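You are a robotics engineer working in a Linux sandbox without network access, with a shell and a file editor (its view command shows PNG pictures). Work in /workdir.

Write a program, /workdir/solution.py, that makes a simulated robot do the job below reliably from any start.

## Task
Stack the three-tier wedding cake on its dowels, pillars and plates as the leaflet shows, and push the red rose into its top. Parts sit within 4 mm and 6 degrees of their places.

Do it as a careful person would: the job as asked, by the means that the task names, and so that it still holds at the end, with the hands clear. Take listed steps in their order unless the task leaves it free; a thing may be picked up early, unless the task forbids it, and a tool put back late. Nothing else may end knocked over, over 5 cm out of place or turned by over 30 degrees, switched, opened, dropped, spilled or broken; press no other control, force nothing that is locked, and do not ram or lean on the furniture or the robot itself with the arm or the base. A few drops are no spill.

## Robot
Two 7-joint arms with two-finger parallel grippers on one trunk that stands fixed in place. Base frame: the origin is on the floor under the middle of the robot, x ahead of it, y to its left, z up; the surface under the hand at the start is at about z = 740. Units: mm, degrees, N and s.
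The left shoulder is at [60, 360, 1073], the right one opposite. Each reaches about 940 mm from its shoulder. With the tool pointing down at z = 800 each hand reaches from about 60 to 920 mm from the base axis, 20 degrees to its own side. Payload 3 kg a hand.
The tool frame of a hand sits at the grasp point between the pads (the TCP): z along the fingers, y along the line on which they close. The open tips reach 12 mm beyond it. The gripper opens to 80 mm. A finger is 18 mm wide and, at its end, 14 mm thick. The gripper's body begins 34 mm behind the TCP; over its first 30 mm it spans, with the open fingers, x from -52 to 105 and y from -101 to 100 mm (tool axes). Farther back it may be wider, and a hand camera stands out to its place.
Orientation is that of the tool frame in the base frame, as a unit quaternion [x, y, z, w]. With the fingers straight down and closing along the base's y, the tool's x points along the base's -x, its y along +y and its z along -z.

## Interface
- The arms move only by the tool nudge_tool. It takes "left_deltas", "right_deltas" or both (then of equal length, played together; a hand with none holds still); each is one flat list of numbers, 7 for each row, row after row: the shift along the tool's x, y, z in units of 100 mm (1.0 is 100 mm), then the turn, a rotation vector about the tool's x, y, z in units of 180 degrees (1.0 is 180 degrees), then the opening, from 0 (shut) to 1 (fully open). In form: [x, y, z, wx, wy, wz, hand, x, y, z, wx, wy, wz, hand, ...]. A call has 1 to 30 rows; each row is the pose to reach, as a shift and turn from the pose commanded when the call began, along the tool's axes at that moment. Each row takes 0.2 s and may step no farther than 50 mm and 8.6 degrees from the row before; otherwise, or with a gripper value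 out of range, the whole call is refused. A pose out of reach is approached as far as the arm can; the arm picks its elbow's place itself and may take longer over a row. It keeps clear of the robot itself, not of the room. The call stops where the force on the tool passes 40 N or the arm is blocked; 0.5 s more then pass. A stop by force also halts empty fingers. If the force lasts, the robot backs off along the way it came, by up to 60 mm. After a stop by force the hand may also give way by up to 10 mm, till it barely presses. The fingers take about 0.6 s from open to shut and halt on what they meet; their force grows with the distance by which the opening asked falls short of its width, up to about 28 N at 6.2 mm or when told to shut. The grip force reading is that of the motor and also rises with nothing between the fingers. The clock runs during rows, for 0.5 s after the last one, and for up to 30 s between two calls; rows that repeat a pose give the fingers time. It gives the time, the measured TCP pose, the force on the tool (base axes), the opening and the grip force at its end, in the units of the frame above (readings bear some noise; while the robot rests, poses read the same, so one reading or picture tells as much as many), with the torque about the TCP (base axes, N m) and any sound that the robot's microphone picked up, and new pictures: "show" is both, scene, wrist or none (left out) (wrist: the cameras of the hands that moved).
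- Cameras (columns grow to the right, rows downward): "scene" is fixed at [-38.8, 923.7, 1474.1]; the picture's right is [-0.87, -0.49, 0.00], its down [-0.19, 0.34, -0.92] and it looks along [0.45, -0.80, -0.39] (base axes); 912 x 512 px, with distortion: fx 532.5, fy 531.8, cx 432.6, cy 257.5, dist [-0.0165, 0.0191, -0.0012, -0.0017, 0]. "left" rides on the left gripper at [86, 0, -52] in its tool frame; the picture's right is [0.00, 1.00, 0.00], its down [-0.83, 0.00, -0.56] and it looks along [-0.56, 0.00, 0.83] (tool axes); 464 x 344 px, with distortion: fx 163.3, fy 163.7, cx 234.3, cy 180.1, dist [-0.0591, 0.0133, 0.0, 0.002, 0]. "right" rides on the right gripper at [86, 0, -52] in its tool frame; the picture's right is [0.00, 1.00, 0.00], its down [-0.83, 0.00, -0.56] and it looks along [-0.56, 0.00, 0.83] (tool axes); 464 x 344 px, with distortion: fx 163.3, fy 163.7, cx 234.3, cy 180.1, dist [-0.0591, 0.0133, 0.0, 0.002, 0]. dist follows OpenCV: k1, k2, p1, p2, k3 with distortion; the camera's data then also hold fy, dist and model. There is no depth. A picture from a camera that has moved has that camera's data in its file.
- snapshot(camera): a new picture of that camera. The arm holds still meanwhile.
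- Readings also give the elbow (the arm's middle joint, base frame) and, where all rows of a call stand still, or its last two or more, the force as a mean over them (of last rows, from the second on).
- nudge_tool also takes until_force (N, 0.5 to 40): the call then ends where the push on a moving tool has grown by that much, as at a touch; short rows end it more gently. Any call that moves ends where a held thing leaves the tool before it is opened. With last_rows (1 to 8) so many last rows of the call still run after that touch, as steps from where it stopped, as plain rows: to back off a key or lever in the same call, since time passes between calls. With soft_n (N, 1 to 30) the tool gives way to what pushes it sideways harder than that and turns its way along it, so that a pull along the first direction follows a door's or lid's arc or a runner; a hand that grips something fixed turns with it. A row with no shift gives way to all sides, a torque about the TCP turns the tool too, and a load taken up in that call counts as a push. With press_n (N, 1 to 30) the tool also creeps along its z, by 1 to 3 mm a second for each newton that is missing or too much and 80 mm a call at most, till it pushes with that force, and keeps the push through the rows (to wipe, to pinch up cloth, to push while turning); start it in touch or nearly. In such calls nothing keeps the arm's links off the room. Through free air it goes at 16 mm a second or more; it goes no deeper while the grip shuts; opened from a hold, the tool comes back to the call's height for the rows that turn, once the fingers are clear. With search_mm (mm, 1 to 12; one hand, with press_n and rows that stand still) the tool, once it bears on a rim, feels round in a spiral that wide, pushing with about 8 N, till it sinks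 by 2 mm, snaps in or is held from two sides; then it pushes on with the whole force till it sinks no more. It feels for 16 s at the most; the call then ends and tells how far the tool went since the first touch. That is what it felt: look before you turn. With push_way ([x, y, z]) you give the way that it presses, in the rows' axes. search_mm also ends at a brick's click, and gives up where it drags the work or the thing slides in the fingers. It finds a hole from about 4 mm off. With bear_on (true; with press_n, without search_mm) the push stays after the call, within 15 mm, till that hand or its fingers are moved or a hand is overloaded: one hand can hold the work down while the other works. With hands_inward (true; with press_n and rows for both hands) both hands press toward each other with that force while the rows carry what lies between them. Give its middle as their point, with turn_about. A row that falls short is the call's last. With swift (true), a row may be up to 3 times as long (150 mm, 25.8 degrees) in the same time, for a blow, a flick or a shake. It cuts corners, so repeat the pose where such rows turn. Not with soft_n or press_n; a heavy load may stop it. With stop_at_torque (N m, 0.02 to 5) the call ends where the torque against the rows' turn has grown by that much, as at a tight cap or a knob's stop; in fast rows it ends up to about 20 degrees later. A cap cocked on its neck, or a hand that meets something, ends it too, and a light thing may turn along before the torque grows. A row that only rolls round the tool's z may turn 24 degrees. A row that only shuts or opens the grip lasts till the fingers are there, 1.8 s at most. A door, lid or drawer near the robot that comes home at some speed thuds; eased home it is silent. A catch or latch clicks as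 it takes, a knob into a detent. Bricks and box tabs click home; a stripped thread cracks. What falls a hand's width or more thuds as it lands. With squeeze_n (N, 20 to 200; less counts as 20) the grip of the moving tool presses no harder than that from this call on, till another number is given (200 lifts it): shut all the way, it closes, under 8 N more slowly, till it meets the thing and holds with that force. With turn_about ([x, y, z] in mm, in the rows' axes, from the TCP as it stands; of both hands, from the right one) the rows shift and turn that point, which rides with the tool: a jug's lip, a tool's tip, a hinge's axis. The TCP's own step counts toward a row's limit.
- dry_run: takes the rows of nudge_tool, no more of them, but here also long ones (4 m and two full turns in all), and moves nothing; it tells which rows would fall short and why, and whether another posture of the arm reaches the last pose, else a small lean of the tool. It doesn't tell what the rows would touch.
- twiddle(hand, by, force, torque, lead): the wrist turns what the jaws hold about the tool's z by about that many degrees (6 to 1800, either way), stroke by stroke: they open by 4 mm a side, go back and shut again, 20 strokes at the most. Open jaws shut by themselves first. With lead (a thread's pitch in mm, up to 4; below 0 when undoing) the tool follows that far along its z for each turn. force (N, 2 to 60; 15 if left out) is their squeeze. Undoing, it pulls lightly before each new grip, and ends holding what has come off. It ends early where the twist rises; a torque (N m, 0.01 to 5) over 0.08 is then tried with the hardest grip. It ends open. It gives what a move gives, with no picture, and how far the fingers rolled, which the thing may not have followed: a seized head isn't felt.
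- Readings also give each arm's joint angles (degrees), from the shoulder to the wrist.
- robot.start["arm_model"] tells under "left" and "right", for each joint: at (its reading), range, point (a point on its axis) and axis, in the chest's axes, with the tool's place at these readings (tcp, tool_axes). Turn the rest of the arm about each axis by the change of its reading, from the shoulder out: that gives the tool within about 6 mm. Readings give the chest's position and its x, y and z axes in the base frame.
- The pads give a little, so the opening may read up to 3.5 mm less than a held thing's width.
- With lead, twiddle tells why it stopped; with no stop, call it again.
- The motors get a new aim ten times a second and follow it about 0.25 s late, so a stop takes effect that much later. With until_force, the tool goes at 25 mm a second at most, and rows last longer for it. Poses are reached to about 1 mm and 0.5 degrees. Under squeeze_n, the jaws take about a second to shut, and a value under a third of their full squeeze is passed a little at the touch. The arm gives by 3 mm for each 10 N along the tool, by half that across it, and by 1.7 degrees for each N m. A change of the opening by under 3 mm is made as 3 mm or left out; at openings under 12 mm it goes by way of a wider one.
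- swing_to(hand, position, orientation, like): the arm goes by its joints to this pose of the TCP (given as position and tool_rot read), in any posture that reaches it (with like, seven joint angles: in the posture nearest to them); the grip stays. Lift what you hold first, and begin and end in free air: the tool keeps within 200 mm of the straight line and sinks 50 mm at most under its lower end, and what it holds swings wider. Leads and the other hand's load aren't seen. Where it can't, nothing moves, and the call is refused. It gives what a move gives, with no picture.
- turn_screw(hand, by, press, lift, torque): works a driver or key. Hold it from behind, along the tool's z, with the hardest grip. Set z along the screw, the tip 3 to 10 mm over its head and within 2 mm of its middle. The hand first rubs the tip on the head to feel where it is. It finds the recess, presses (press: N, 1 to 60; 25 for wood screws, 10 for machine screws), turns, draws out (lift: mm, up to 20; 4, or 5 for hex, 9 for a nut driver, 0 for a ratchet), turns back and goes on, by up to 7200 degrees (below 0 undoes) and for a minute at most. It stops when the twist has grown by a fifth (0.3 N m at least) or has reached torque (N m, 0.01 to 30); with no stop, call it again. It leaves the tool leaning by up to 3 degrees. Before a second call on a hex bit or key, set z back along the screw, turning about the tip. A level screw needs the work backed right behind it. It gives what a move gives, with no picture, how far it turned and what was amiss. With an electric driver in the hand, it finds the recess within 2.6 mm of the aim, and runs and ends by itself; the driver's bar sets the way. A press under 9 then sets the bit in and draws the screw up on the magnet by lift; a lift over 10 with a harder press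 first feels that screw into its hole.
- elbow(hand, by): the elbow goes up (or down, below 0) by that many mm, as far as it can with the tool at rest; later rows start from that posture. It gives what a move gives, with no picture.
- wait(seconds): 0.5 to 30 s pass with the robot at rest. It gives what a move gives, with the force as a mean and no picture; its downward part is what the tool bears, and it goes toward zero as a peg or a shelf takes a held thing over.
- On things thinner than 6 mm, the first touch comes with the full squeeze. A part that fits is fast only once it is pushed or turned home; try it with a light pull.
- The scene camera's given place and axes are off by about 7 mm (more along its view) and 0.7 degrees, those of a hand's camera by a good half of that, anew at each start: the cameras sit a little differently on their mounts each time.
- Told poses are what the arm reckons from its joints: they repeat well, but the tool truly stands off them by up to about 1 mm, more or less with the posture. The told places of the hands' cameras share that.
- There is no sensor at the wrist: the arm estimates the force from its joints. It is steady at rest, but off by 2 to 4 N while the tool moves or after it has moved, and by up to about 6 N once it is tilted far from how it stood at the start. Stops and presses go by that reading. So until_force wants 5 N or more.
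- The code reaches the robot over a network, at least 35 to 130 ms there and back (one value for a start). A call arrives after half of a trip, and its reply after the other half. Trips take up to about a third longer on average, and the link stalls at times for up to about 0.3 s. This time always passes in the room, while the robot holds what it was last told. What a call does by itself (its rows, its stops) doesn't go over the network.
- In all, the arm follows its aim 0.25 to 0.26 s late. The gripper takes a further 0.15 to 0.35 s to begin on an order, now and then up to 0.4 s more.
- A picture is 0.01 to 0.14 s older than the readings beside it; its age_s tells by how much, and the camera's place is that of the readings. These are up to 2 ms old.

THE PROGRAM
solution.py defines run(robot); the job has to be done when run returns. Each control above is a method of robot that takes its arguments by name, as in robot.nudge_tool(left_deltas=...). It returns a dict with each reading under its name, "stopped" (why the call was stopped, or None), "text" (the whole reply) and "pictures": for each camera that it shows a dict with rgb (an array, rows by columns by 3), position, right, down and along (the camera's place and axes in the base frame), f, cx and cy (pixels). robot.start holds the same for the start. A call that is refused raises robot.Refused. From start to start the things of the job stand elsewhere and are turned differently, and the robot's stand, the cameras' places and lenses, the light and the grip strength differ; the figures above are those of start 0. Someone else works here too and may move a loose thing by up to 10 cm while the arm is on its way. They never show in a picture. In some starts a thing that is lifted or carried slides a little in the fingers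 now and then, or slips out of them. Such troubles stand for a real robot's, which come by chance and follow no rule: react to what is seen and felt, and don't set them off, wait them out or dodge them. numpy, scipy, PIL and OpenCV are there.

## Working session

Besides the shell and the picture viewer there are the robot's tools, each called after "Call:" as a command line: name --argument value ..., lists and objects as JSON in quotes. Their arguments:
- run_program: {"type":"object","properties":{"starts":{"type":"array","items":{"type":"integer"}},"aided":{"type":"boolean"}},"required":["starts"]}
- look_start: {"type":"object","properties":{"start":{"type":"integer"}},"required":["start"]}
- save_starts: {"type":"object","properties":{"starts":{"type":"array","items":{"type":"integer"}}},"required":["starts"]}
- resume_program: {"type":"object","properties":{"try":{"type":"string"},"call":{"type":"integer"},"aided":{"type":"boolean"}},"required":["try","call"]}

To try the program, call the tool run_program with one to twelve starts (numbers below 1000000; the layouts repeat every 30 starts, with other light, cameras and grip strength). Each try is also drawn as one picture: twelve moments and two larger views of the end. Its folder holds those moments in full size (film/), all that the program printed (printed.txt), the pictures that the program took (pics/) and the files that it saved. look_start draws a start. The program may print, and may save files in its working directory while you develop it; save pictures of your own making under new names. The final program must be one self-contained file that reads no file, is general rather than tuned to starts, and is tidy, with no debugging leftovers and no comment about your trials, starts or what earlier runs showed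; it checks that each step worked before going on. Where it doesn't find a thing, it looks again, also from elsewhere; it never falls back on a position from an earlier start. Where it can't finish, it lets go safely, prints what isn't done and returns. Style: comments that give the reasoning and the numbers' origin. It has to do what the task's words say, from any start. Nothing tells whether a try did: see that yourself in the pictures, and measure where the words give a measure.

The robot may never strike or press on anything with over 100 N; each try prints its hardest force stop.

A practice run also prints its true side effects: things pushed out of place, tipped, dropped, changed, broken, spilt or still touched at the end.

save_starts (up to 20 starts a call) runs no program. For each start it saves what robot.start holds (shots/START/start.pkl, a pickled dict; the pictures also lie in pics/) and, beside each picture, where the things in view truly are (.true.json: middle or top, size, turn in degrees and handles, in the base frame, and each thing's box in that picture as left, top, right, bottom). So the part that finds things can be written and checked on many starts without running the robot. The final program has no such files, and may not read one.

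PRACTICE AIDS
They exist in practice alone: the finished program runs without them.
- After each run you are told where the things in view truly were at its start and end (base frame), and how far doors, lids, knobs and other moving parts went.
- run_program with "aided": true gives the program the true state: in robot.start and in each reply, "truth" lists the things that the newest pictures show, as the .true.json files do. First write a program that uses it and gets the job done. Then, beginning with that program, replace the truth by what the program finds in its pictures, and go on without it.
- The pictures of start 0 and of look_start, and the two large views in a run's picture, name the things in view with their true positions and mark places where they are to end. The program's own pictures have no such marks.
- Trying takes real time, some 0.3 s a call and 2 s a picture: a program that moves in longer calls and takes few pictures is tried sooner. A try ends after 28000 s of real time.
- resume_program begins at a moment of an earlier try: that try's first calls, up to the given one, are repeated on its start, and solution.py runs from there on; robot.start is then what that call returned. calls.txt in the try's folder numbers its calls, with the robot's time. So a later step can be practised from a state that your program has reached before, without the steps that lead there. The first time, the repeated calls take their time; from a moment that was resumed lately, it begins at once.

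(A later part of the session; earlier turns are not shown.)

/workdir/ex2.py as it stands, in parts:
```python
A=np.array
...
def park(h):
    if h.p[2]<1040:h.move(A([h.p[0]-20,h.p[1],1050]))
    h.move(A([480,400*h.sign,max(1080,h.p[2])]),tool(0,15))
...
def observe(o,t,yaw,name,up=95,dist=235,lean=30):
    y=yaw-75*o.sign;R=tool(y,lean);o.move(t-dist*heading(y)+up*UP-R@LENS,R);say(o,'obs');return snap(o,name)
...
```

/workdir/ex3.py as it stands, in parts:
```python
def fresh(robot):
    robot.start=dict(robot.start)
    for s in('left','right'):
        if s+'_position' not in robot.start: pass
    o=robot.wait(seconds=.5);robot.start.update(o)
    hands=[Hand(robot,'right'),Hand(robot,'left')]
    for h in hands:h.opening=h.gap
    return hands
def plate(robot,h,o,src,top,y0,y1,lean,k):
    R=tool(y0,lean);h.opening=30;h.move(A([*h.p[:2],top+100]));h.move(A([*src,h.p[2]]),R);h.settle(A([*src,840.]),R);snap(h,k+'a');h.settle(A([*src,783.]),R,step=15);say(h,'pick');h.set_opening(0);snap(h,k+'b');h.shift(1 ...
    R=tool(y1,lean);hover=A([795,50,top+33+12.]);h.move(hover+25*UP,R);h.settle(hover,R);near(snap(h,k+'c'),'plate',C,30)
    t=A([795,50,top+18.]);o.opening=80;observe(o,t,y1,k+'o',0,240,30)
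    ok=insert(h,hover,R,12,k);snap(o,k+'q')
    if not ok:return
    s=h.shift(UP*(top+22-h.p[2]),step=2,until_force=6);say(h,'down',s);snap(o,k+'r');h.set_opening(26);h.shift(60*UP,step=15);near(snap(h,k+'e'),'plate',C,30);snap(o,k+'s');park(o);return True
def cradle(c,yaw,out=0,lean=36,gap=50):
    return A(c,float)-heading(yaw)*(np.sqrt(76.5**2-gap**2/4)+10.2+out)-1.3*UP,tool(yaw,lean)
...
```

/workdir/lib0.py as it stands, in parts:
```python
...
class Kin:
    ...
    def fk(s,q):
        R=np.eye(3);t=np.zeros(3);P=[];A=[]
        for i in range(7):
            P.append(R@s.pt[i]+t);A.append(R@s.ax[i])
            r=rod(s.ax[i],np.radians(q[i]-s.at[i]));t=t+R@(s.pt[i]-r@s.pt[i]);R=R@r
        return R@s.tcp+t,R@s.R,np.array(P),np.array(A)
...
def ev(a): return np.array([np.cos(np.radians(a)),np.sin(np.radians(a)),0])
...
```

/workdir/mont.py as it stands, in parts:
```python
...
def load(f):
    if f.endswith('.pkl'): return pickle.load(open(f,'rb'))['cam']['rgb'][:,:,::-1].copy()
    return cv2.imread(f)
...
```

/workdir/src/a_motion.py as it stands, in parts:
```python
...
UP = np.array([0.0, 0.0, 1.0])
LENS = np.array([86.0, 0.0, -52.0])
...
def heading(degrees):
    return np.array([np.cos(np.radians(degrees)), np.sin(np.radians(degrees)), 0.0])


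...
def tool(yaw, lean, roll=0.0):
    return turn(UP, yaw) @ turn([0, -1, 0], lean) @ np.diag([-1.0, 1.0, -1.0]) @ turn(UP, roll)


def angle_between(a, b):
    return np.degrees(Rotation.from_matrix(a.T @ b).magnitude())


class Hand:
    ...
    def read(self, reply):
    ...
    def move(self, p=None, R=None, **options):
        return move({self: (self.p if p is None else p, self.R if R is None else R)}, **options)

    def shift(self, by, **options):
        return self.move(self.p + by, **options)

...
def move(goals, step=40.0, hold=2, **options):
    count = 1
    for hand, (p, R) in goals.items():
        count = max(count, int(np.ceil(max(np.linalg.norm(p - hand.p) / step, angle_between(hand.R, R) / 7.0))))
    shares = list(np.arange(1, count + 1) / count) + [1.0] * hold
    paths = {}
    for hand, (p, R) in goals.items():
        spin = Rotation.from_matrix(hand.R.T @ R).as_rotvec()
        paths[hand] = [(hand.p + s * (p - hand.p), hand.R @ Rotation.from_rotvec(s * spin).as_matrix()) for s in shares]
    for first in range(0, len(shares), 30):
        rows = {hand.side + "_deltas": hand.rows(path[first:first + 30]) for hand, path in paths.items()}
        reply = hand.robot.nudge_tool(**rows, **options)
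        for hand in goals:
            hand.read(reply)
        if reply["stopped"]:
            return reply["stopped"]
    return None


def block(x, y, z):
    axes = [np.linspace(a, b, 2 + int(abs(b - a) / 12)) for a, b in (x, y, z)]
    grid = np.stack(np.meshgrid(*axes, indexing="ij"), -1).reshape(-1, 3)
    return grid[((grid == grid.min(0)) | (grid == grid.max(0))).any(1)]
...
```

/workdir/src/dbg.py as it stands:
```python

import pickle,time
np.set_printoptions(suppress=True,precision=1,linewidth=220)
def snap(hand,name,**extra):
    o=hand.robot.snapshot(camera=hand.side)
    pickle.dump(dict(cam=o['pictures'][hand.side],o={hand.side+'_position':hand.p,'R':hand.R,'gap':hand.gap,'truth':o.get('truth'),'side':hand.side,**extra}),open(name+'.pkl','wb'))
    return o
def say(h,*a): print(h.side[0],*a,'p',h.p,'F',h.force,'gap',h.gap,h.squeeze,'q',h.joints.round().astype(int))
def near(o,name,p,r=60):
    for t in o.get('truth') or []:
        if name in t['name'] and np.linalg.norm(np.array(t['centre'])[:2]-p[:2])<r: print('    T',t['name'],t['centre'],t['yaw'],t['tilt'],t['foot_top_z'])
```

View /workdir/v/a.png

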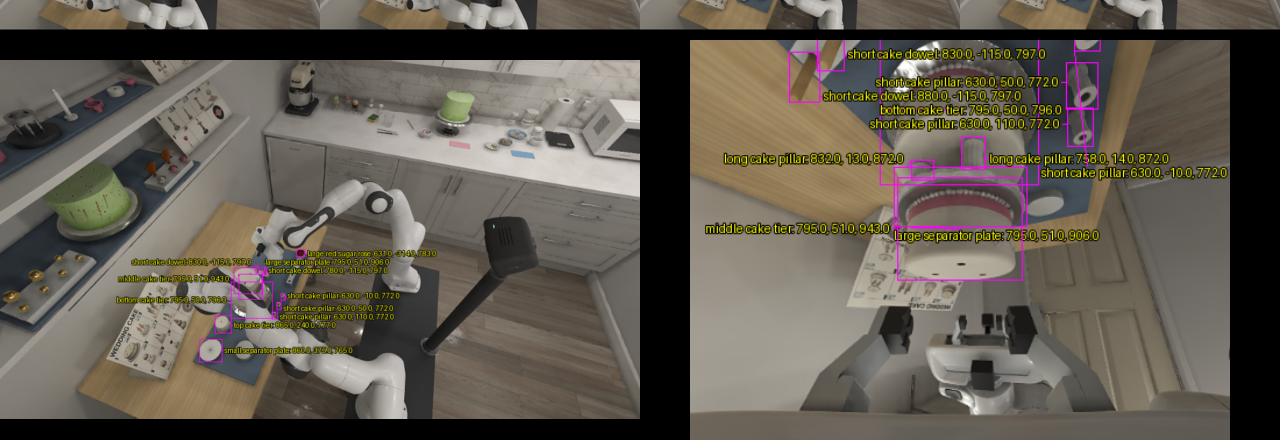

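Call:
run_program --starts '[3]' --aided true

```text
start 3: the program ran to its end; ended at 68 s after 41 calls; force stops 0; side effects: none; picture: runs/015_start3/film.png
truly, at the start (base frame, mm): bottom cake tier middle [795.0, 50.0, 796.0], turned -90.0 degrees; long cake dowel middle [630.0, -115.0, 814.0], turned -90.0 degrees; long cake pillar middle [697.0, -115.0, 780.0], turned -90.0 degrees; long cake dowel middle [630.0, -163.0, 814.0], turned -90.0 degrees; long cake pillar middle [697.0, -177.0, 780.0], turned -90.0 degrees; long cake dowel middle [630.0, -211.0, 814.0], turned -90.0 degrees; long cake pillar middle [697.0, -239.0, 780.0], turned -90.0 degrees; long cake dowel middle [630.0, -259.0, 814.0], turned -90.0 degrees; long cake pillar middle [697.0, -301.0, 780.0], turned -90.0 degrees; large separator plate middle [830.0, -255.0, 765.0], turned -90.0 degrees; middle cake tier middle [700.0, 320.0, 808.0], turned -90.0 degrees; short cake dowel middle [780.0, -115.0, 797.0], turned -90.0 degrees; short cake pillar middle [630.0, 110.0, 772.0], turned -90.0 degrees; short cake dowel middle [830.0, -115.0, 797.0], turned -90.0 degrees; short cake pillar middle [630.0, 50.0, 772.0], turned -90.0 degrees; short cake dowel middle [880.0, -115.0, 797.0], turned -90.0 degrees
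truly, at the end (base frame, mm): bottom cake tier middle [795.0, 50.0, 796.0], turned -90.0 degrees; long cake dowel middle [630.0, -115.0, 814.0], turned -90.0 degrees; long cake dowel middle [630.0, -163.0, 814.0], turned -90.0 degrees; long cake pillar middle [697.0, -177.0, 780.0], turned -90.0 degrees; long cake dowel middle [630.0, -211.0, 814.0], turned -90.0 degrees; long cake pillar middle [697.0, -239.0, 780.0], turned -90.0 degrees; long cake dowel middle [630.0, -259.0, 814.0], turned -90.0 degrees; long cake pillar middle [697.0, -301.0, 780.0], turned -90.0 degrees; large separator plate middle [830.0, -255.0, 765.0], turned -90.0 degrees; middle cake tier middle [701.0, 320.0, 808.0], turned -90.0 degrees; short cake dowel middle [780.0, -115.0, 797.0], turned -90.0 degrees; short cake dowel middle [830.0, -115.0, 797.0], turned -90.0 degrees; short cake dowel middle [880.0, -115.0, 797.0], turned -90.0 degrees; small separator plate middle [860.0, 375.0, 765.0], turned -90.0 degrees; top cake tier middle [865.0, 240.0, 777.0], turned -90.0 degrees; large red sugar rose middle [631.0, -314.0, 783.0], turned -90.0 degrees
in 4 sep 155.4 H [-1.6  1.7] V [-0.  -0.7] z 812.0 812.5
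in 2 sep 151.1 H [-0.2  1.2] V [ 2.6 -1.2] z 812.0 811.7
in 2 sep 148.5 H [2.4 3.2] V [ 1.6 -1.9] z 812.0 812.3
in 2 sep 145.3 H [3.7 4.5] V [ 1.4 -0.5] z 812.3 812.1
in 2 sep 141.3 H [4.7 5.1] V [ 1.5 -0.5] z 812.4 812.1
in 2 sep 138.5 H [4.3 4.6] V [ 1.2 -1.3] z 812.6 812.1
in 0 sep 137.2 H [2.1 3.8] V [ 1.  -1.4] z 812.3 811.8
in -2 sep 139.9 H [0.1 3.7] V [ 0.6 -0.6] z 812.4 811.9
in -2 sep 143.0 H [-1.2  2.5] V [-0.6 -0.9] z 811.8 812.3
in -2 sep 147.4 H [-0.   1.7] V [ 0.5 -1.1] z 812.2 812.3
in -2 sep 150.7 H [-0.5 -0.5] V [ 0.2 -0.8] z 811.9 812.1
in -2 sep 154.3 H [-0.7  0.4] V [ 1.3 -1.3] z 812.1 812.3
in 4 sep 149.0 H [2.4 3.8] V [ 0.7 -2.1] z 812.2 812.0
in 4 sep 142.2 H [6.3 5.6] V [1.7 0.1] z 812.8 812.6
in 2 sep 138.2 H [4.6 4.7] V [-0.9  0.8] z 812.6 812.7
T up 5 sep 137.2 H [1.4 4.3] V [-1.1 -1.2] z 817.1 816.6
    T middle cake tier [702.0, 320.0, 808.0] -91.0 0 [772.0, 844.0]
T up 10 sep 137.0 H [2.9 1.8] V [-1.1 -1. ] z 826.9 827.3
    T middle cake tier [701.0, 320.0, 808.0] -90.0 0 [772.0, 844.0]
in 0 sep 136.6 H [2.7 1.7] V [-0.3 -0.6] z 826.7 827.0
T up 0 sep 136.6 H [2.2 1.6] V [-0.3 -0.5] z 826.7 827.1
    T middle cake tier [701.0, 320.0, 808.0] -90.0 0 [772.0, 844.0]
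in 2 sep 135.1 H [5.2 5.2] V [ 0.  -0.4] z 827.2 826.8
T up 10 sep 134.2 H [4.4 4.6] V [ 0.9 -1.1] z 836.6 836.4
    T middle cake tier [701.0, 320.0, 808.0] -91.0 0 [772.0, 844.0]
in 0 sep 133.4 H [3.1 3.8] V [ 1.1 -0.9] z 836.4 836.4
T up 0 sep 133.4 H [2.9 3.7] V [ 1.1 -0.8] z 836.4 836.4
    T middle cake tier [701.0, 320.0, 808.0] -91.0 0 [772.0, 844.0]
T up -25 sep 134.1 H [5.  5.4] V [0.3 0.5] z 812.8 811.4
    T middle cake tier [701.0, 320.0, 808.0] -91.0 0 [772.0, 844.0]
in -20 sep 171.1 H [-0.3 -0.4] V [0.3 0.1] z 811.8 811.9
```

```bash
cd /workdir; cat > ex4.py <<'E'
def run(robot):
    r,l=hands=[Hand(robot,'right'),Hand(robot,'left')]
    c=A([700,320,772.]);y=-75
    def pose(out,dz,gap): return c-heading(y)*(np.sqrt(76.5**2-gap**2/4)+10.2+out)+(dz-1.3)*UP,tool(y,36)
    l.opening=0
    l.move(A([620,440,1050.]),tool(-50,25));l.move(*pose(15,100,0));l.move(*pose(15,0,0),step=15);l.move(*pose(15,0,0))
    R=tool(62,33);t=c-heading(y)*76;cam=t-heading(55)*215+15*UP;r.move(A([560,0,1000.]),R);r.move(cam-R@LENS+120*UP,R);r.move(cam-R@LENS+25*UP,R,step=20);say(r,'obs')
    F0=l.force.copy()
    def rep(t,name=None):
        o=snap(r,name or 'x');f=l.force-F0
        print(t,'rad %.1f z %.1f H %.1f V %.1f'%(np.linalg.norm((l.p-c)[:2]),l.p[2],-f@heading(y),f[2]),end='');near(o,'middle',c)
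    l.move(*pose(0,0,0),step=4);rep('in','a0')
    for i in range(6): l.shift(3*UP,step=1.5,hold=5);rep('up','a%d'%(i+1))
    l.move(*pose(0,0,0),step=2);l.move(*pose(15,0,0),step=5);l.move(*pose(15,26,0),step=10);l.move(*pose(-1,26,0),step=5);rep('above')
    for i in range(7): l.shift(-3*UP,step=1.5,hold=5);rep('down','b%d'%i)
    l.shift(30*UP)
E
cat src/a_motion.py src/dbg.py ex2.py ex4.py > solution.py
```

```text
(no output)
```

Call:
run_program --starts '[3]' --aided true

```text
start 3: the program ran to its end; ended at 54 s after 41 calls; force stops 1, the hardest at 40 N; side effects: middle tier is still touched; picture: runs/016_start3/film.png
truly, at the start (base frame, mm): bottom cake tier middle [795.0, 50.0, 796.0], turned -90.0 degrees; long cake dowel middle [630.0, -115.0, 814.0], turned -90.0 degrees; long cake pillar middle [697.0, -115.0, 780.0], turned -90.0 degrees; long cake dowel middle [630.0, -163.0, 814.0], turned -90.0 degrees; long cake pillar middle [697.0, -177.0, 780.0], turned -90.0 degrees; long cake dowel middle [630.0, -211.0, 814.0], turned -90.0 degrees; long cake pillar middle [697.0, -239.0, 780.0], turned -90.0 degrees; long cake dowel middle [630.0, -259.0, 814.0], turned -90.0 degrees; long cake pillar middle [697.0, -301.0, 780.0], turned -90.0 degrees; large separator plate middle [830.0, -255.0, 765.0], turned -90.0 degrees; middle cake tier middle [700.0, 320.0, 808.0], turned -90.0 degrees; short cake dowel middle [780.0, -115.0, 797.0], turned -90.0 degrees; short cake pillar middle [630.0, 110.0, 772.0], turned -90.0 degrees; short cake dowel middle [830.0, -115.0, 797.0], turned -90.0 degrees; short cake pillar middle [630.0, 50.0, 772.0], turned -90.0 degrees; short cake dowel middle [880.0, -115.0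, 797.0], turned -90.0 degrees
truly, at the end (base frame, mm): bottom cake tier middle [795.0, 50.0, 796.0], turned -90.0 degrees; long cake dowel middle [630.0, -115.0, 814.0], turned -90.0 degrees; long cake pillar middle [697.0, -115.0, 780.0], turned -90.0 degrees; long cake dowel middle [630.0, -163.0, 814.0], turned -90.0 degrees; long cake pillar middle [697.0, -177.0, 780.0], turned -90.0 degrees; long cake dowel middle [630.0, -211.0, 814.0], turned -90.0 degrees; long cake pillar middle [697.0, -239.0, 780.0], turned -90.0 degrees; long cake dowel middle [630.0, -259.0, 814.0], turned -90.0 degrees; long cake pillar middle [697.0, -301.0, 780.0], turned -90.0 degrees; large separator plate middle [830.0, -255.0, 765.0], turned -90.0 degrees; middle cake tier middle [708.0, 325.0, 805.0], turned -92.0 degrees; short cake dowel middle [780.0, -115.0, 797.0], turned -90.0 degrees; short cake pillar middle [630.0, 110.0, 772.0], turned -90.0 degrees; short cake dowel middle [830.0, -115.0, 797.0], turned -90.0 degrees; short cake pillar middle [630.0, 50.0, 772.0], turned -90.0 degrees; short cake dowel middle [880.0, -115.0, 797.0], turned -90.0 degrees
r obs p [605.3 307.  844.8] F [-2.1  0.6  2.6] gap 79.8 0.0 q [ 53  64  -3  64  16  19 -23]
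in rad 87.1 z 770.7 H 0.9 V -1.9    T middle cake tier [706.0, 325.0, 804.0] -89.0 3 [763.0, 845.0]
up rad 86.6 z 773.3 H 2.6 V -3.8    T middle cake tier [707.0, 325.0, 804.0] -89.0 2 [764.0, 844.0]
up rad 87.6 z 775.2 H 3.3 V -5.5    T middle cake tier [707.0, 325.0, 804.0] -89.0 2 [764.0, 843.0]
up rad 88.9 z 779.8 H 5.3 V -1.8    T middle cake tier [708.0, 322.0, 804.0] -91.0 2 [765.0, 842.0]
up rad 87.2 z 783.0 H 1.7 V 1.5    T middle cake tier [709.0, 322.0, 804.0] -92.0 1 [767.0, 841.0]
up rad 86.5 z 785.5 H 0.4 V -0.1    T middle cake tier [709.0, 323.0, 804.0] -92.0 1 [767.0, 841.0]
up rad 86.4 z 788.0 H 0.4 V -0.7    T middle cake tier [709.0, 323.0, 804.0] -92.0 1 [767.0, 841.0]
above rad 85.6 z 796.9 H 1.6 V -2.1    T middle cake tier [708.0, 325.0, 804.0] -93.0 1 [767.0, 842.0]
down rad 85.8 z 794.5 H -0.7 V -0.7    T middle cake tier [708.0, 325.0, 804.0] -93.0 1 [767.0, 842.0]
down rad 85.7 z 790.7 H 0.4 V -1.2    T middle cake tier [708.0, 325.0, 804.0] -93.0 1 [767.0, 842.0]
down rad 85.8 z 787.4 H -0.0 V -0.4    T middle cake tier [708.0, 325.0, 804.0] -93.0 1 [767.0, 842.0]
down rad 86.2 z 786.3 H 0.2 V 2.5    T middle cake tier [708.0, 325.0, 803.0] -93.0 1 [765.0, 842.0]
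down rad 86.8 z 783.6 H 1.5 V 4.5    T middle cake tier [707.0, 326.0, 804.0] -94.0 1 [766.0, 842.0]
down rad 86.9 z 781.3 H 1.3 V 5.1    T middle cake tier [707.0, 328.0, 806.0] -94.0 5 [763.0, 849.0]
down rad 87.1 z 778.8 H 2.3 V 6.3    T middle cake tier [707.0, 330.0, 807.0] -94.0 7 [760.0, 853.0]
```

```bash
cd /workdir; python3 - <<'E'
s=open('ex4.py').read()
s='\n'.join(x for x in s.split('\n') if "say(r,'obs')" not in x).replace("snap(r,","snap(l,").replace("range(7)","range(6)")
s=s.replace("    l.shift(30*UP)\n","    l.shift(30*UP-20*heading(y))\n")
open('ex4.py','w').write(s)
E
cat src/a_motion.py src/dbg.py ex2.py ex4.py > solution.py
```

```text
(no output)
```

Call:
run_program --starts '[3]' --aided true

```text
start 3: the program ran to its end; ended at 44 s after 36 calls; force stops 0; side effects: none; picture: runs/017_start3/film.png
truly, at the start (base frame, mm): bottom cake tier middle [795.0, 50.0, 796.0], turned -90.0 degrees; long cake dowel middle [630.0, -115.0, 814.0], turned -90.0 degrees; long cake pillar middle [697.0, -115.0, 780.0], turned -90.0 degrees; long cake dowel middle [630.0, -163.0, 814.0], turned -90.0 degrees; long cake pillar middle [697.0, -177.0, 780.0], turned -90.0 degrees; long cake dowel middle [630.0, -211.0, 814.0], turned -90.0 degrees; long cake pillar middle [697.0, -239.0, 780.0], turned -90.0 degrees; long cake dowel middle [630.0, -259.0, 814.0], turned -90.0 degrees; long cake pillar middle [697.0, -301.0, 780.0], turned -90.0 degrees; large separator plate middle [830.0, -255.0, 765.0], turned -90.0 degrees; middle cake tier middle [700.0, 320.0, 808.0], turned -90.0 degrees; short cake dowel middle [780.0, -115.0, 797.0], turned -90.0 degrees; short cake pillar middle [630.0, 110.0, 772.0],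 turned -90.0 degrees; short cake dowel middle [830.0, -115.0, 797.0], turned -90.0 degrees; short cake pillar middle [630.0, 50.0, 772.0], turned -90.0 degrees; short cake dowel middle [880.0, -115.0, 797.0], turned -90.0 degrees
truly, at the end (base frame, mm): bottom cake tier middle [795.0, 50.0, 796.0], turned -90.0 degrees; long cake dowel middle [630.0, -115.0, 814.0], turned -90.0 degrees; long cake pillar middle [697.0, -115.0, 780.0], turned -90.0 degrees; long cake dowel middle [630.0, -163.0, 814.0], turned -90.0 degrees; long cake pillar middle [697.0, -177.0, 780.0], turned -90.0 degrees; long cake dowel middle [630.0, -211.0, 814.0], turned -90.0 degrees; long cake pillar middle [697.0, -239.0, 780.0], turned -90.0 degrees; long cake dowel middle [630.0, -259.0, 814.0], turned -90.0 degrees; long cake pillar middle [697.0, -301.0, 780.0], turned -90.0 degrees; large separator plate middle [830.0, -255.0, 765.0], turned -90.0 degrees; middle cake tier middle [701.0, 315.0, 808.0], turned -90.0 degrees; short cake dowel middle [780.0, -115.0, 797.0], turned -90.0 degrees; short cake pillar middle [630.0, 110.0, 772.0], turned -90.0 degrees; short cake dowel middle [830.0, -115.0, 797.0], turned -90.0 degrees; short cake pillar middle [630.0, 50.0, 772.0], turned -90.0 degrees; short cake dowel middle [880.0, -115.0, 797.0], turned -90.0 degrees
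in rad 86.7 z 770.9 H -0.3 V -0.2    T middle cake tier [700.0, 320.0, 808.0] -90.0 0 [772.0, 844.0]
up rad 87.0 z 773.6 H 0.6 V -1.9    T middle cake tier [700.0, 319.0, 808.0] -90.0 0 [772.0, 844.0]
up rad 87.5 z 776.6 H 0.6 V -2.3    T middle cake tier [701.0, 318.0, 809.0] -90.0 1 [771.0, 847.0]
up rad 86.9 z 779.7 H 1.7 V -0.6    T middle cake tier [701.0, 316.0, 810.0] -90.0 2 [770.0, 849.0]
up rad 86.9 z 782.9 H 0.5 V -0.8    T middle cake tier [701.0, 315.0, 808.0] -90.0 0 [772.0, 844.0]
up rad 86.9 z 786.1 H 0.1 V -1.1    T middle cake tier [701.0, 315.0, 808.0] -90.0 0 [772.0, 844.0]
up rad 86.9 z 788.9 H -0.9 V -0.7    T middle cake tier [701.0, 315.0, 808.0] -90.0 0 [772.0, 844.0]
above rad 85.7 z 796.7 H 0.5 V 0.6    T middle cake tier [701.0, 315.0, 808.0] -90.0 0 [772.0, 844.0]
down rad 85.3 z 793.2 H 0.7 V 0.9    T middle cake tier [701.0, 315.0, 808.0] -90.0 0 [772.0, 844.0]
down rad 86.2 z 790.8 H 0.5 V 0.5    T middle cake tier [701.0, 315.0, 808.0] -90.0 0 [772.0, 844.0]
down rad 86.0 z 787.8 H 0.1 V -0.8    T middle cake tier [701.0, 315.0, 808.0] -90.0 0 [772.0, 844.0]
down rad 85.8 z 784.4 H 0.6 V 0.1    T middle cake tier [701.0, 315.0, 808.0] -90.0 0 [772.0, 844.0]
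down rad 85.9 z 781.9 H -1.2 V -0.0    T middle cake tier [701.0, 315.0, 808.0] -90.0 0 [772.0, 844.0]
down rad 85.8 z 778.2 H -1.6 V 0.7    T middle cake tier [701.0, 315.0, 808.0] -90.0 0 [772.0, 844.0]
```

```bash
cd /workdir; cat > ex4.py <<'E'
def run(robot):
    r,l=hands=[Hand(robot,'right'),Hand(robot,'left')]
    Y={l:-115,r:63};c=A([700,320,772.])
    def pose(h,out,dz,gap): return c-heading(Y[h])*(np.sqrt(76.5**2-gap**2/4)+10.2+out)+(dz-1.3)*UP,tool(Y[h],36)
    l.opening=r.opening=50
    l.move(A([620,440,1050.]),tool(-50,25));l.move(*pose(l,30,150,50));r.move(A([620,50,1050.]),tool(40,30));r.move(*pose(r,30,150,50))
    def rep(t):
        o=snap(l,'x')
        print(t,'sep %.1f'%np.linalg.norm((l.p-r.p)[:2]),'H',A([-(h.force-F0[h])@heading(Y[h]) for h in hands]),'V',A([(h.force-F0[h])[2] for h in hands]),'z',r.p[2],l.p[2],end='');near(o,'middle',c)
    def sq(d,**k): move({h:(h.p+d*heading(Y[h]),h.R) for h in hands},step=1.5,**k);rep('in %g'%d)
    for gap in(50,20):
        l.opening=r.opening=gap
        move({h:pose(h,10,20,gap) for h in hands},step=25);move({h:pose(h,8,0,gap) for h in hands},step=8);move({h:pose(h,3,0,gap) for h in hands},step=4)
        F0={h:h.force.copy() for h in hands};rep('gap %d'%gap)
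        for d in(2,1.5,1.5,1.5,1.5,1.5):sq(d)
        sq(0,hold=15)
        for d in(-2,-2,-3,-8):sq(d)
E
cat src/a_motion.py src/dbg.py ex2.py ex4.py > solution.py
```

```text
(no output)
```

Call:
run_program --starts '[3]' --aided true

```text
start 3: the program ran to its end; ended at 59 s after 56 calls; force stops 0; side effects: none; picture: runs/018_start3/film.png
truly, at the start (base frame, mm): bottom cake tier middle [795.0, 50.0, 796.0], turned -90.0 degrees; long cake dowel middle [630.0, -115.0, 814.0], turned -90.0 degrees; long cake pillar middle [697.0, -115.0, 780.0], turned -90.0 degrees; long cake dowel middle [630.0, -163.0, 814.0], turned -90.0 degrees; long cake pillar middle [697.0, -177.0, 780.0], turned -90.0 degrees; long cake dowel middle [630.0, -211.0, 814.0], turned -90.0 degrees; long cake pillar middle [697.0, -239.0, 780.0], turned -90.0 degrees; long cake dowel middle [630.0, -259.0, 814.0], turned -90.0 degrees; long cake pillar middle [697.0, -301.0, 780.0], turned -90.0 degrees; large separator plate middle [830.0, -255.0, 765.0], turned -90.0 degrees; middle cake tier middle [700.0, 320.0, 808.0], turned -90.0 degrees; short cake dowel middle [780.0, -115.0, 797.0], turned -90.0 degrees; short cake pillar middle [630.0, 110.0, 772.0], turned -90.0 degrees; short cake dowel middle [830.0, -115.0, 797.0], turned -90.0 degrees; short cake pillar middle [630.0, 50.0, 772.0], turned -90.0 degrees; short cake dowel middle [880.0, -115.0, 797.0], turned -90.0 degrees
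truly, at the end (base frame, mm): bottom cake tier middle [795.0, 50.0, 796.0], turned -90.0 degrees; long cake dowel middle [630.0, -115.0, 814.0], turned -90.0 degrees; long cake pillar middle [697.0, -115.0, 780.0], turned -90.0 degrees; long cake dowel middle [630.0, -163.0, 814.0], turned -90.0 degrees; long cake pillar middle [697.0, -177.0, 780.0], turned -90.0 degrees; long cake dowel middle [630.0, -211.0, 814.0], turned -90.0 degrees; long cake pillar middle [697.0, -239.0, 780.0], turned -90.0 degrees; long cake dowel middle [630.0, -259.0, 814.0], turned -90.0 degrees; long cake pillar middle [697.0, -301.0, 780.0], turned -90.0 degrees; large separator plate middle [830.0, -255.0, 765.0], turned -90.0 degrees; middle cake tier middle [700.0, 319.0, 808.0], turned -91.0 degrees; short cake dowel middle [780.0, -115.0, 797.0], turned -90.0 degrees; short cake dowel middle [830.0, -115.0, 797.0], turned -90.0 degrees; short cake dowel middle [880.0, -115.0, 797.0], turned -90.0 degrees; small separator plate middle [860.0, 375.0, 765.0], turned -90.0 degrees; top cake tier middle [865.0, 240.0, 777.0], turned -90.0 degrees
.0, 808.0] -90.0 0 [772.0, 844.0]
in 1.5 sep 159.6 H [6.2 5.8] V [-0.7 -0.8] z 770.2 770.3    T middle cake tier [701.0, 320.0, 808.0] -90.0 0 [772.0, 844.0]
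in 1.5 sep 156.7 H [6.8 6.9] V [-0.7 -0.7] z 770.5 770.3    T middle cake tier [701.0, 320.0, 808.0] -90.0 0 [771.0, 845.0]
in 1.5 sep 154.5 H [4.9 7.1] V [ 0.5 -1.9] z 769.8 769.9    T middle cake tier [701.0, 320.0, 808.0] -90.0 0 [771.0, 844.0]
in 0 sep 152.6 H [2.6 4.9] V [-0.1 -0.5] z 769.6 769.9    T middle cake tier [701.0, 320.0, 808.0] -90.0 0 [772.0, 845.0]
in -2 sep 155.8 H [2.1 1.2] V [-1.9 -1.7] z 770.7 769.8    T middle cake tier [701.0, 320.0, 808.0] -90.0 0 [772.0, 844.0]
in -2 sep 159.1 H [0.8 1.3] V [-1.2 -0.8] z 770.4 770.0    T middle cake tier [701.0, 320.0, 808.0] -90.0 0 [772.0, 844.0]
in -3 sep 165.1 H [1.  1.1] V [ 0.4 -1.4] z 770.9 770.4    T middle cake tier [701.0, 320.0, 808.0] -90.0 0 [772.0, 844.0]
in -8 sep 180.7 H [1.  0.6] V [-1.7 -1. ] z 770.9 770.2    T middle cake tier [701.0, 320.0, 808.0] -90.0 0 [772.0, 844.0]
gap 20 sep 177.8 H [0. 0.] V [0. 0.] z 770.3 771.1    T middle cake tier [701.0, 320.0, 808.0] -90.0 0 [772.0, 844.0]
in 2 sep 174.4 H [1.5 1.4] V [ 0.1 -1.5] z 770.5 770.8    T middle cake tier [701.0, 320.0, 808.0] -90.0 0 [772.0, 844.0]
in 1.5 sep 171.1 H [1.8 2.7] V [ 0.7 -1.7] z 770.2 770.2    T middle cake tier [701.0, 320.0, 808.0] -90.0 0 [772.0, 844.0]
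in 1.5 sep 169.5 H [5.6 5. ] V [ 0.3 -2.4] z 769.8 770.2    T middle cake tier [701.0, 319.0, 808.0] -90.0 0 [772.0, 844.0]
in 1.5 sep 167.2 H [5.  4.2] V [ 1.1 -2.4] z 769.2 770.4    T middle cake tier [700.0, 319.0, 808.0] -90.0 0 [772.0, 844.0]
in 1.5 sep 164.1 H [5.6 2.8] V [ 0.5 -1.8] z 769.8 771.0    T middle cake tier [700.0, 319.0, 808.0] -91.0 0 [771.0, 845.0]
in 1.5 sep 161.2 H [7.9 4.1] V [ 0.3 -3. ] z 770.2 770.5    T middle cake tier [701.0, 320.0, 808.0] -91.0 0 [772.0, 844.0]
in 0 sep 159.8 H [5.4 1.7] V [-0.1 -3.6] z 770.0 770.0    T middle cake tier [700.0, 320.0, 808.0] -91.0 0 [772.0, 844.0]
in -2 sep 163.3 H [ 2.8 -0.4] V [-1.5 -4. ] z 769.6 769.9    T middle cake tier [700.0, 319.0, 808.0] -91.0 0 [772.0, 844.0]
in -2 sep 166.4 H [ 1.7 -1.4] V [-0.1 -1.7] z 770.0 770.3    T middle cake tier [700.0, 319.0, 808.0] -91.0 0 [772.0, 844.0]
in -3 sep 171.8 H [ 0.1 -0.4] V [ 0.2 -1.1] z 770.0 770.2    T middle cake tier [700.0, 319.0, 808.0] -91.0 0 [772.0, 844.0]
in -8 sep 188.0 H [ 1.3 -0.2] V [1.4 0.5] z 770.3 770.5    T middle cake tier [700.0, 319.0, 808.0] -91.0 0 [772.0, 844.0]
```

```bash
cd /workdir; cat > tmp.py <<'E'
from lib0 import *
st=pickle.load(open('/workdir/shots/0/start.pkl','rb'))
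K={s:Kin(st,s) for s in('left','right')};print(K['right'].lim.T)
def ik3(k,p,R,q0):
    q=np.array(q0,float);idx=[0,1,3,4,5,6]
    for _ in range(80):
        t,r,P,A=k.fk(q);e=np.r_[(p-t)/300,Rot.from_matrix(R@r.T).as_rotvec()]
        J=np.c_[np.cross(A,t-P)/300,A].T[:,idx];d=np.degrees(J.T@np.linalg.solve(J@J.T+1e-4*np.eye(6),e));d*=min(1,10/max(1e-9,abs(d).max()));q[idx]+=d
        if abs(d).max()<.02:break
    return q,np.linalg.norm(e)*300,P
for th in(50,60):
 for side,yaws in(('right',(50,62,75)),('left',(-100,-110))):
  for y in yaws:
    for c in([700,320,768.],[795,50,925.]):
        p=np.array(c)-ev(y)*70;out=[]
        for q3 in((0,25,50,75) if side=='right' else (-20,0,30)):
            q,e,P=ik3(K[side],p,tool(y,th),[10,50,q3,70,0,30,-20 if side=='right' else -110]);out.append('%s%s'%(q[[0,1,4,5,6]].round().astype(int),'!' if e>1 else ''))
        print(th,side[0],y,c[2],*out,'wz',P[5][2].round())
E
python3 tmp.py
```

```text
[[-164.  -99. -164.    6. -164.  -33. -209.]
 [ 164.   99.  164.  174.  164.  179.  119.]]
50 r 50 768.0 [ 51  80  54  -1 -53] [ 29  84 -72   3  41] [ 20  92 -99  13  43] [  13  103 -120   24   37] wz 847.0
50 r 50 925.0 [  29   40   88   16 -102] [ 10  42  71   5 -97] [-20  61 -69   4  15] [-32  84 -99  26  19] wz 994.0
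50 r 62 768.0 [ 49  78  72  11 -80] [ 34  80  25   1 -58] [ 18  93 -63   8  -1] [ 13 105 -94  19   3] wz 834.0
50 r 62 925.0 [  25   41   78   28 -103] [  6  43  59  18 -96] [-16  55   4   7 -60] [-32  84 -74  26 -12] wz 992.0
50 r 75 768.0 [ 44  80  68  25 -87] [ 32  82  35  17 -78] [ 20  91 -19  15 -51] [ 15 104 -61  23 -35] wz 846.0
50 r 75 925.0 [  21   45   68   42 -104] [  2  47  48  32 -97] [-16  58  11  24 -77] [-29  83 -49  32 -43] wz 1009.0
50 l -100 768.0 [   0   60   62   84 -144] [ -14   57   46   75 -139] [ -36   62   19   66 -127] wz 942.0
50 l -100 925.0 [  18   60   68   83 -114] [   7   59   52   76 -111] [  -8   62   26   68 -103] wz 1073.0
50 l -110 768.0 [  -1   67   57   92 -145] [ -13   64   40   85 -140] [ -32   69   13   78 -129] wz 943.0
50 l -110 925.0 [  11   78   67   97 -108]! [   7   71   48   90 -110]! [  -3   73   20   85 -104]! wz 1071.0
60 r 50 768.0 [  53   87  106   -2 -104] [  31   93 -101   -4   70] [  23   97 -122    4   64] [  15  106 -137   13   51] wz 824.0
60 r 50 925.0 [  28   40  114   21 -127] [   9   43  109   11 -135] [-16  59  -9 -15 -43] [ -33   89 -112   16   26] wz 960.0
60 r 62 768.0 [  48   79  106   12 -114] [  38   82   84    4 -115] [ 20  97 -56  -4 -10] [ 15 109 -91   6  -1] wz 795.0
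60 r 62 925.0 [  24   41   97   33 -120] [   5   44   85   22 -121] [ -13   53   60    8 -112] [-33  90 -75  16 -16] wz 955.0
60 r 75 768.0 [  44   80   91   27 -108] [  33   82   65   18 -106] [ 21  89  22   9 -89] [ 13 106 -46  13 -51] wz 824.0
60 r 75 925.0 [  19   45   83   46 -116] [   1   48   66   35 -113] [ -16   58   36   24 -100] [-31  86 -38  24 -55] wz 985.0
60 l -100 768.0 [  -3   65   67   94 -145] [ -16   63   51   85 -141] [ -37   67   25   75 -130] wz 920.0
60 l -100 925.0 [  15   63   77   88 -116] [   6   62   61   81 -114] [ -10   65   35   72 -108] wz 1052.0
60 l -110 768.0 [  -6   74   63  103 -143] [ -16   72   45   96 -139] [ -32   76   18   89 -130] wz 920.0
60 l -110 925.0 [   9   79   77  100 -110]! [   5   80   57   97 -108]! [  -1   83   27   95 -103]! wz 1048.0
```

```bash
cd /workdir; python3 - <<'E'
s=open('ex3.py').read()
i=s.index("def cradle(")
s=s[:i]+'''def fork(c,yaw,depth,lean=52,gap=50):
    return A(c,float)-heading(yaw)*(np.sqrt(76.5**2-gap**2/4)-depth+15)-5*UP,tool(yaw,lean,180)
def midtier(robot,hands):
    r,l=hands
    Y={l:-102,r:73};c=A([700,320,772.])
    def go(c,depth,name='x',pic=True,**k):
        s=move({h:fork(c,Y[h],depth) for h in hands},**k)
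        print('go',c,depth,s,*[(h.p-fork(c,Y[h],depth)[0],h.force,h.joints.round().astype(int)) for h in hands])
        if pic:near(snap(l,name),'middle',c)
    l.opening=r.opening=50
    for h,p in((l,[700,480,1020.]),(r,[640,80,1020.])):
        h.move(A(p),tool(Y[h]*.6,30));h.move(A(p),tool(Y[h],52));say(h,'pre')
        h.move(R=tool(Y[h],52,90),hold=0);h.move(R=tool(Y[h],52,180));say(h,'flip')
    go(c+150*UP,-40,'Ml0');snap(r,'Mr0');go(c+20*UP,-8,pic=False,step=25);go(c,-8,pic=False,step=6);go(c,0,'Ml1',step=5);snap(r,'Mr1')
    go(c,24,'Ml2',step=3);go(c+15*UP,24,'Ml3',step=4);go(c+60*UP,24,step=10);go(c+170*UP,24,'Ml4',step=15);d=A([795,50,907.])
    go((c+d)/2+105*UP,24,step=15);go(d+40*UP,24,step=15);go(d+22*UP,24,'Ml5',step=5);snap(r,'Mr5')
    for k in(20,16,12,9,6):go(d+21.5*UP,k,step=2)
    go(d+14*UP,-3,step=2);go(d+14*UP,-25,step=8)
    go(d+130*UP,-60,'Ml9');near(snap(r,'Mr9'),'',d)
def run(robot):
    r,l=hands=fresh(robot)
    if not plate(robot,r,l,(830,-255),902,7.5,7.5,30,'P'):return
    midtier(robot,hands)
'''
s=s.replace(";o.opening=80;observe(o,t,y1,k+'o',0,240,30)","").replace(";snap(o,k+'q')","").replace(";snap(o,k+'r')","").replace(";snap(o,k+'s');park(o)","")
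open('ex3.py','w').write(s)
E
cat src/a_motion.py src/dbg.py ex2.py ex3.py > solution.py; python3 -c "import solution"
```

```text
(no output)
```

Call:
resume_program --try "012_start3" --call 260 --aided true

```text
start 3: the program crashed; ended at 452 s after 42 calls; force stops 0; side effects: none; picture: runs/019_start3/film.png
truly, at the start (base frame, mm): bottom cake tier middle [795.0, 50.0, 796.0], turned -90.0 degrees; long cake dowel middle [630.0, -115.0, 814.0], turned -90.0 degrees; long cake pillar middle [697.0, -115.0, 780.0], turned -90.0 degrees; long cake dowel middle [630.0, -163.0, 814.0], turned -90.0 degrees; long cake pillar middle [697.0, -177.0, 780.0], turned -90.0 degrees; long cake dowel middle [630.0, -211.0, 814.0], turned -90.0 degrees; long cake pillar middle [697.0, -239.0, 780.0], turned -90.0 degrees; long cake dowel middle [630.0, -259.0, 814.0], turned -90.0 degrees; long cake pillar middle [697.0, -301.0, 780.0], turned -90.0 degrees; large separator plate middle [830.0, -255.0, 765.0], turned -90.0 degrees; middle cake tier middle [700.0, 320.0, 808.0], turned -90.0 degrees; short cake dowel middle [780.0, -115.0, 797.0], turned -90.0 degrees; short cake pillar middle [630.0, 110.0, 772.0], turned -90.0 degrees; short cake dowel middle [830.0, -115.0, 797.0], turned -90.0 degrees; short cake pillar middle [630.0, 50.0, 772.0], turned -90.0 degrees; short cake dowel middle [880.0, -115.0, 797.0], turned -90.0 degrees
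truly, at the end (base frame, mm): bottom cake tier middle [795.0, 50.0, 796.0], turned -90.0 degrees; long cake pillar middle [832.0, 86.0, 872.0], turned -70.0 degrees; long cake pillar middle [758.0, 87.0, 872.0], turned -48.0 degrees; large separator plate middle [795.0, 50.0, 906.0], turned -90.0 degrees; middle cake tier middle [700.0, 320.0, 808.0], turned -90.0 degrees; short cake pillar middle [630.0, 110.0, 772.0], turned -90.0 degrees; short cake pillar middle [630.0, 50.0, 772.0], turned -90.0 degrees; short cake dowel middle [880.0, -115.0, 797.0], turned -90.0 degrees; short cake pillar middle [630.0, -10.0, 772.0], turned -90.0 degrees; small separator plate middle [860.0, 375.0, 765.0], turned -90.0 degrees; top cake tier middle [865.0, 240.0, 777.0], turned -90.0 degrees; large red sugar rose middle [631.0, -314.0, 783.0], turned -90.0 degrees; wedding cake board middle [755.0, 50.0, 758.0], turned -90.0 degrees
3.4] F [1.7 0.2 0.2] gap 29.7 0.1 q [ 7 56  0 89 -2  6  1]
r lift p [ 829.3 -255.5  972.2] F [-1.4 -1.2 -0.3] gap 12.9 42.0 q [ 7 34  1 95 -1 21  1]
    T large separator plate [795.0, 50.0, 929.0] -90.0 1 [913.0, 945.0]
r probe 0 0 0.0 p [795.2  49.7 930.9] F [-1.3 -1.3  0. ] gap 12.9 42.1 q [ 36  52  -8  70 -10  31  32]
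r down None p [794.7  50.2 924.3] F [-0.8 -0.4 -0.1] gap 12.9 41.8 q [ 36  52  -9  70 -10  31  33]
    T large separator plate [795.0, 50.0, 906.0] -90.0 0 [891.0, 921.0]
l pre p [ 700.1  479.3 1020.4] F [ 1.5 -0.1 -0.8] gap 49.8 0.0 q [ -44   44   32   74   23   94 -121]
l flip p [ 698.9  479.3 1020.9] F [ 2.5 -0.8  0.4] gap 49.8 0.2 q [ -64   99  110   71  -51  106 -208]
r pre p [ 640.3   79.7 1019.6] F [-0.7  2.1 -0.2] gap 49.8 0.0 q [-18  41  61 111  16   7 -65]
r flip p [ 640.2   80.  1019.4] F [ 0.3  1.8 -1.2] gap 49.8 0.0 q [  6  27  34 106  62  19  84]
go [700. 320. 922.] -40 None (array([ -19.2, -104.1,   89.7]), array([-0.3,  2.5, -0.8]), array([  8,  30,  34, 104,  62,  17,  84])) (array([-27.3,  33.9, 103.6]), array([ 0.8,  0.3, -1.1]), array([ -64,   99,  110,   71,  -51,  106, -209]))
    T middle cake tier [700.0, 320.0, 808.0] -90.0 0 [772.0, 844.0]
go [700. 320. 792.] -8 None (array([ -26.2, -122.2,  200.5]), array([-0.2, -0.2, -1.2]), array([  9,  33,  34, 102,  62,  16,  83])) (array([-20.7,  65.1, 233.7]), array([ 1. , -0.7, -0.7]), array([ -64,   99,  110,   71,  -51,  106, -209]))
Traceback (most recent call last):
  File "solution.py", line 251, in run
    midtier(robot,hands)
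    ~~~~~~~^^^^^^^^^^^^^
  File "solution.py", line 242, in midtier
    go(c+150*UP,-40,'Ml0');snap(r,'Mr0');go(c+20*UP,-8,pic=False,step=25);go(c,-8,pic=False,step=6);go(c,0,'Ml1',step=5);snap(r,'Mr1')
                                                                          ~~^^^^^^^^^^^^^^^^^^^^^^^
  File "solution.py", line 235, in go
    s=move({h:fork(c,Y[h],depth) for h in hands},**k)
  File "solution.py", line 101, in move
    reply = hand.robot.nudge_tool(**rows, **options)
Refused: row 1 steps farther than a row can; nothing moved
```

```bash
cd /workdir; sed -n '7,32p' runs/019*/printed.txt | sed 's/array//g; s/  */ /g' | cut -c1-230
```

```text
l pre p [ 700.1 479.3 1020.4] F [ 1.5 -0.1 -0.8] gap 49.8 0.0 q [ -44 44 32 74 23 94 -121]
l flip p [ 698.9 479.3 1020.9] F [ 2.5 -0.8 0.4] gap 49.8 0.2 q [ -64 99 110 71 -51 106 -208]
r pre p [ 640.3 79.7 1019.6] F [-0.7 2.1 -0.2] gap 49.8 0.0 q [-18 41 61 111 16 7 -65]
r flip p [ 640.2 80. 1019.4] F [ 0.3 1.8 -1.2] gap 49.8 0.0 q [ 6 27 34 106 62 19 84]
go [700. 320. 922.] -40 None (([ -19.2, -104.1, 89.7]), ([-0.3, 2.5, -0.8]), ([ 8, 30, 34, 104, 62, 17, 84])) (([-27.3, 33.9, 103.6]), ([ 0.8, 0.3, -1.1]), ([ -64, 99, 110, 71, -51, 106, -209]))
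 T middle cake tier [700.0, 320.0, 808.0] -90.0 0 [772.0, 844.0]
go [700. 320. 792.] -8 None (([ -26.2, -122.2, 200.5]), ([-0.2, -0.2, -1.2]), ([ 9, 33, 34, 102, 62, 16, 83])) (([-20.7, 65.1, 233.7]), ([ 1. , -0.7, -0.7]), ([ -64, 99, 110, 71, -51, 106, -209]))
Traceback (most recent call last):
 File "solution.py", line 251, in run
 midtier(robot,hands)
 ~~~~~~~^^^^^^^^^^^^^
 File "solution.py", line 242, in midtier
 go(c+150*UP,-40,'Ml0');snap(r,'Mr0');go(c+20*UP,-8,pic=False,step=25);go(c,-8,pic=False,step=6);go(c,0,'Ml1',step=5);snap(r,'Mr1')
 ~~^^^^^^^^^^^^^^^^^^^^^^^
 File "solution.py", line 235, in go
 s=move({h:fork(c,Y[h],depth) for h in hands},**k)
 File "solution.py", line 101, in move
 reply = hand.robot.nudge_tool(**rows, **options)
```

```bash
cd /workdir; python3 - <<'E'
s=open('src/a_motion.py').read()
s=s.replace('''            return reply["stopped"]
    return None
''','''            return reply["stopped"]
        for hand, path in paths.items():
            p, R = path[:first + 30][-1]
            if np.linalg.norm(hand.p - p) > 9 or angle_between(hand.R, R) > 1.6 and first + 30 < len(shares):
                return "fell short"
    return None
''')
open('src/a_motion.py','w').write(s)
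s=open('ex3.py').read()
s=s.replace("tool(Y[h],52,90)","tool(Y[h],52,-90*h.sign)")
s=s.replace("        if pic:near(snap(l,name),'middle',c)\n","        if pic:near(snap(l,name),'middle',c)\n        assert not s\n")
open('ex3.py','w').write(s)
E
cat src/a_motion.py src/dbg.py ex2.py ex3.py > solution.py; python3 -c "import solution"
```

```text
(no output)
```

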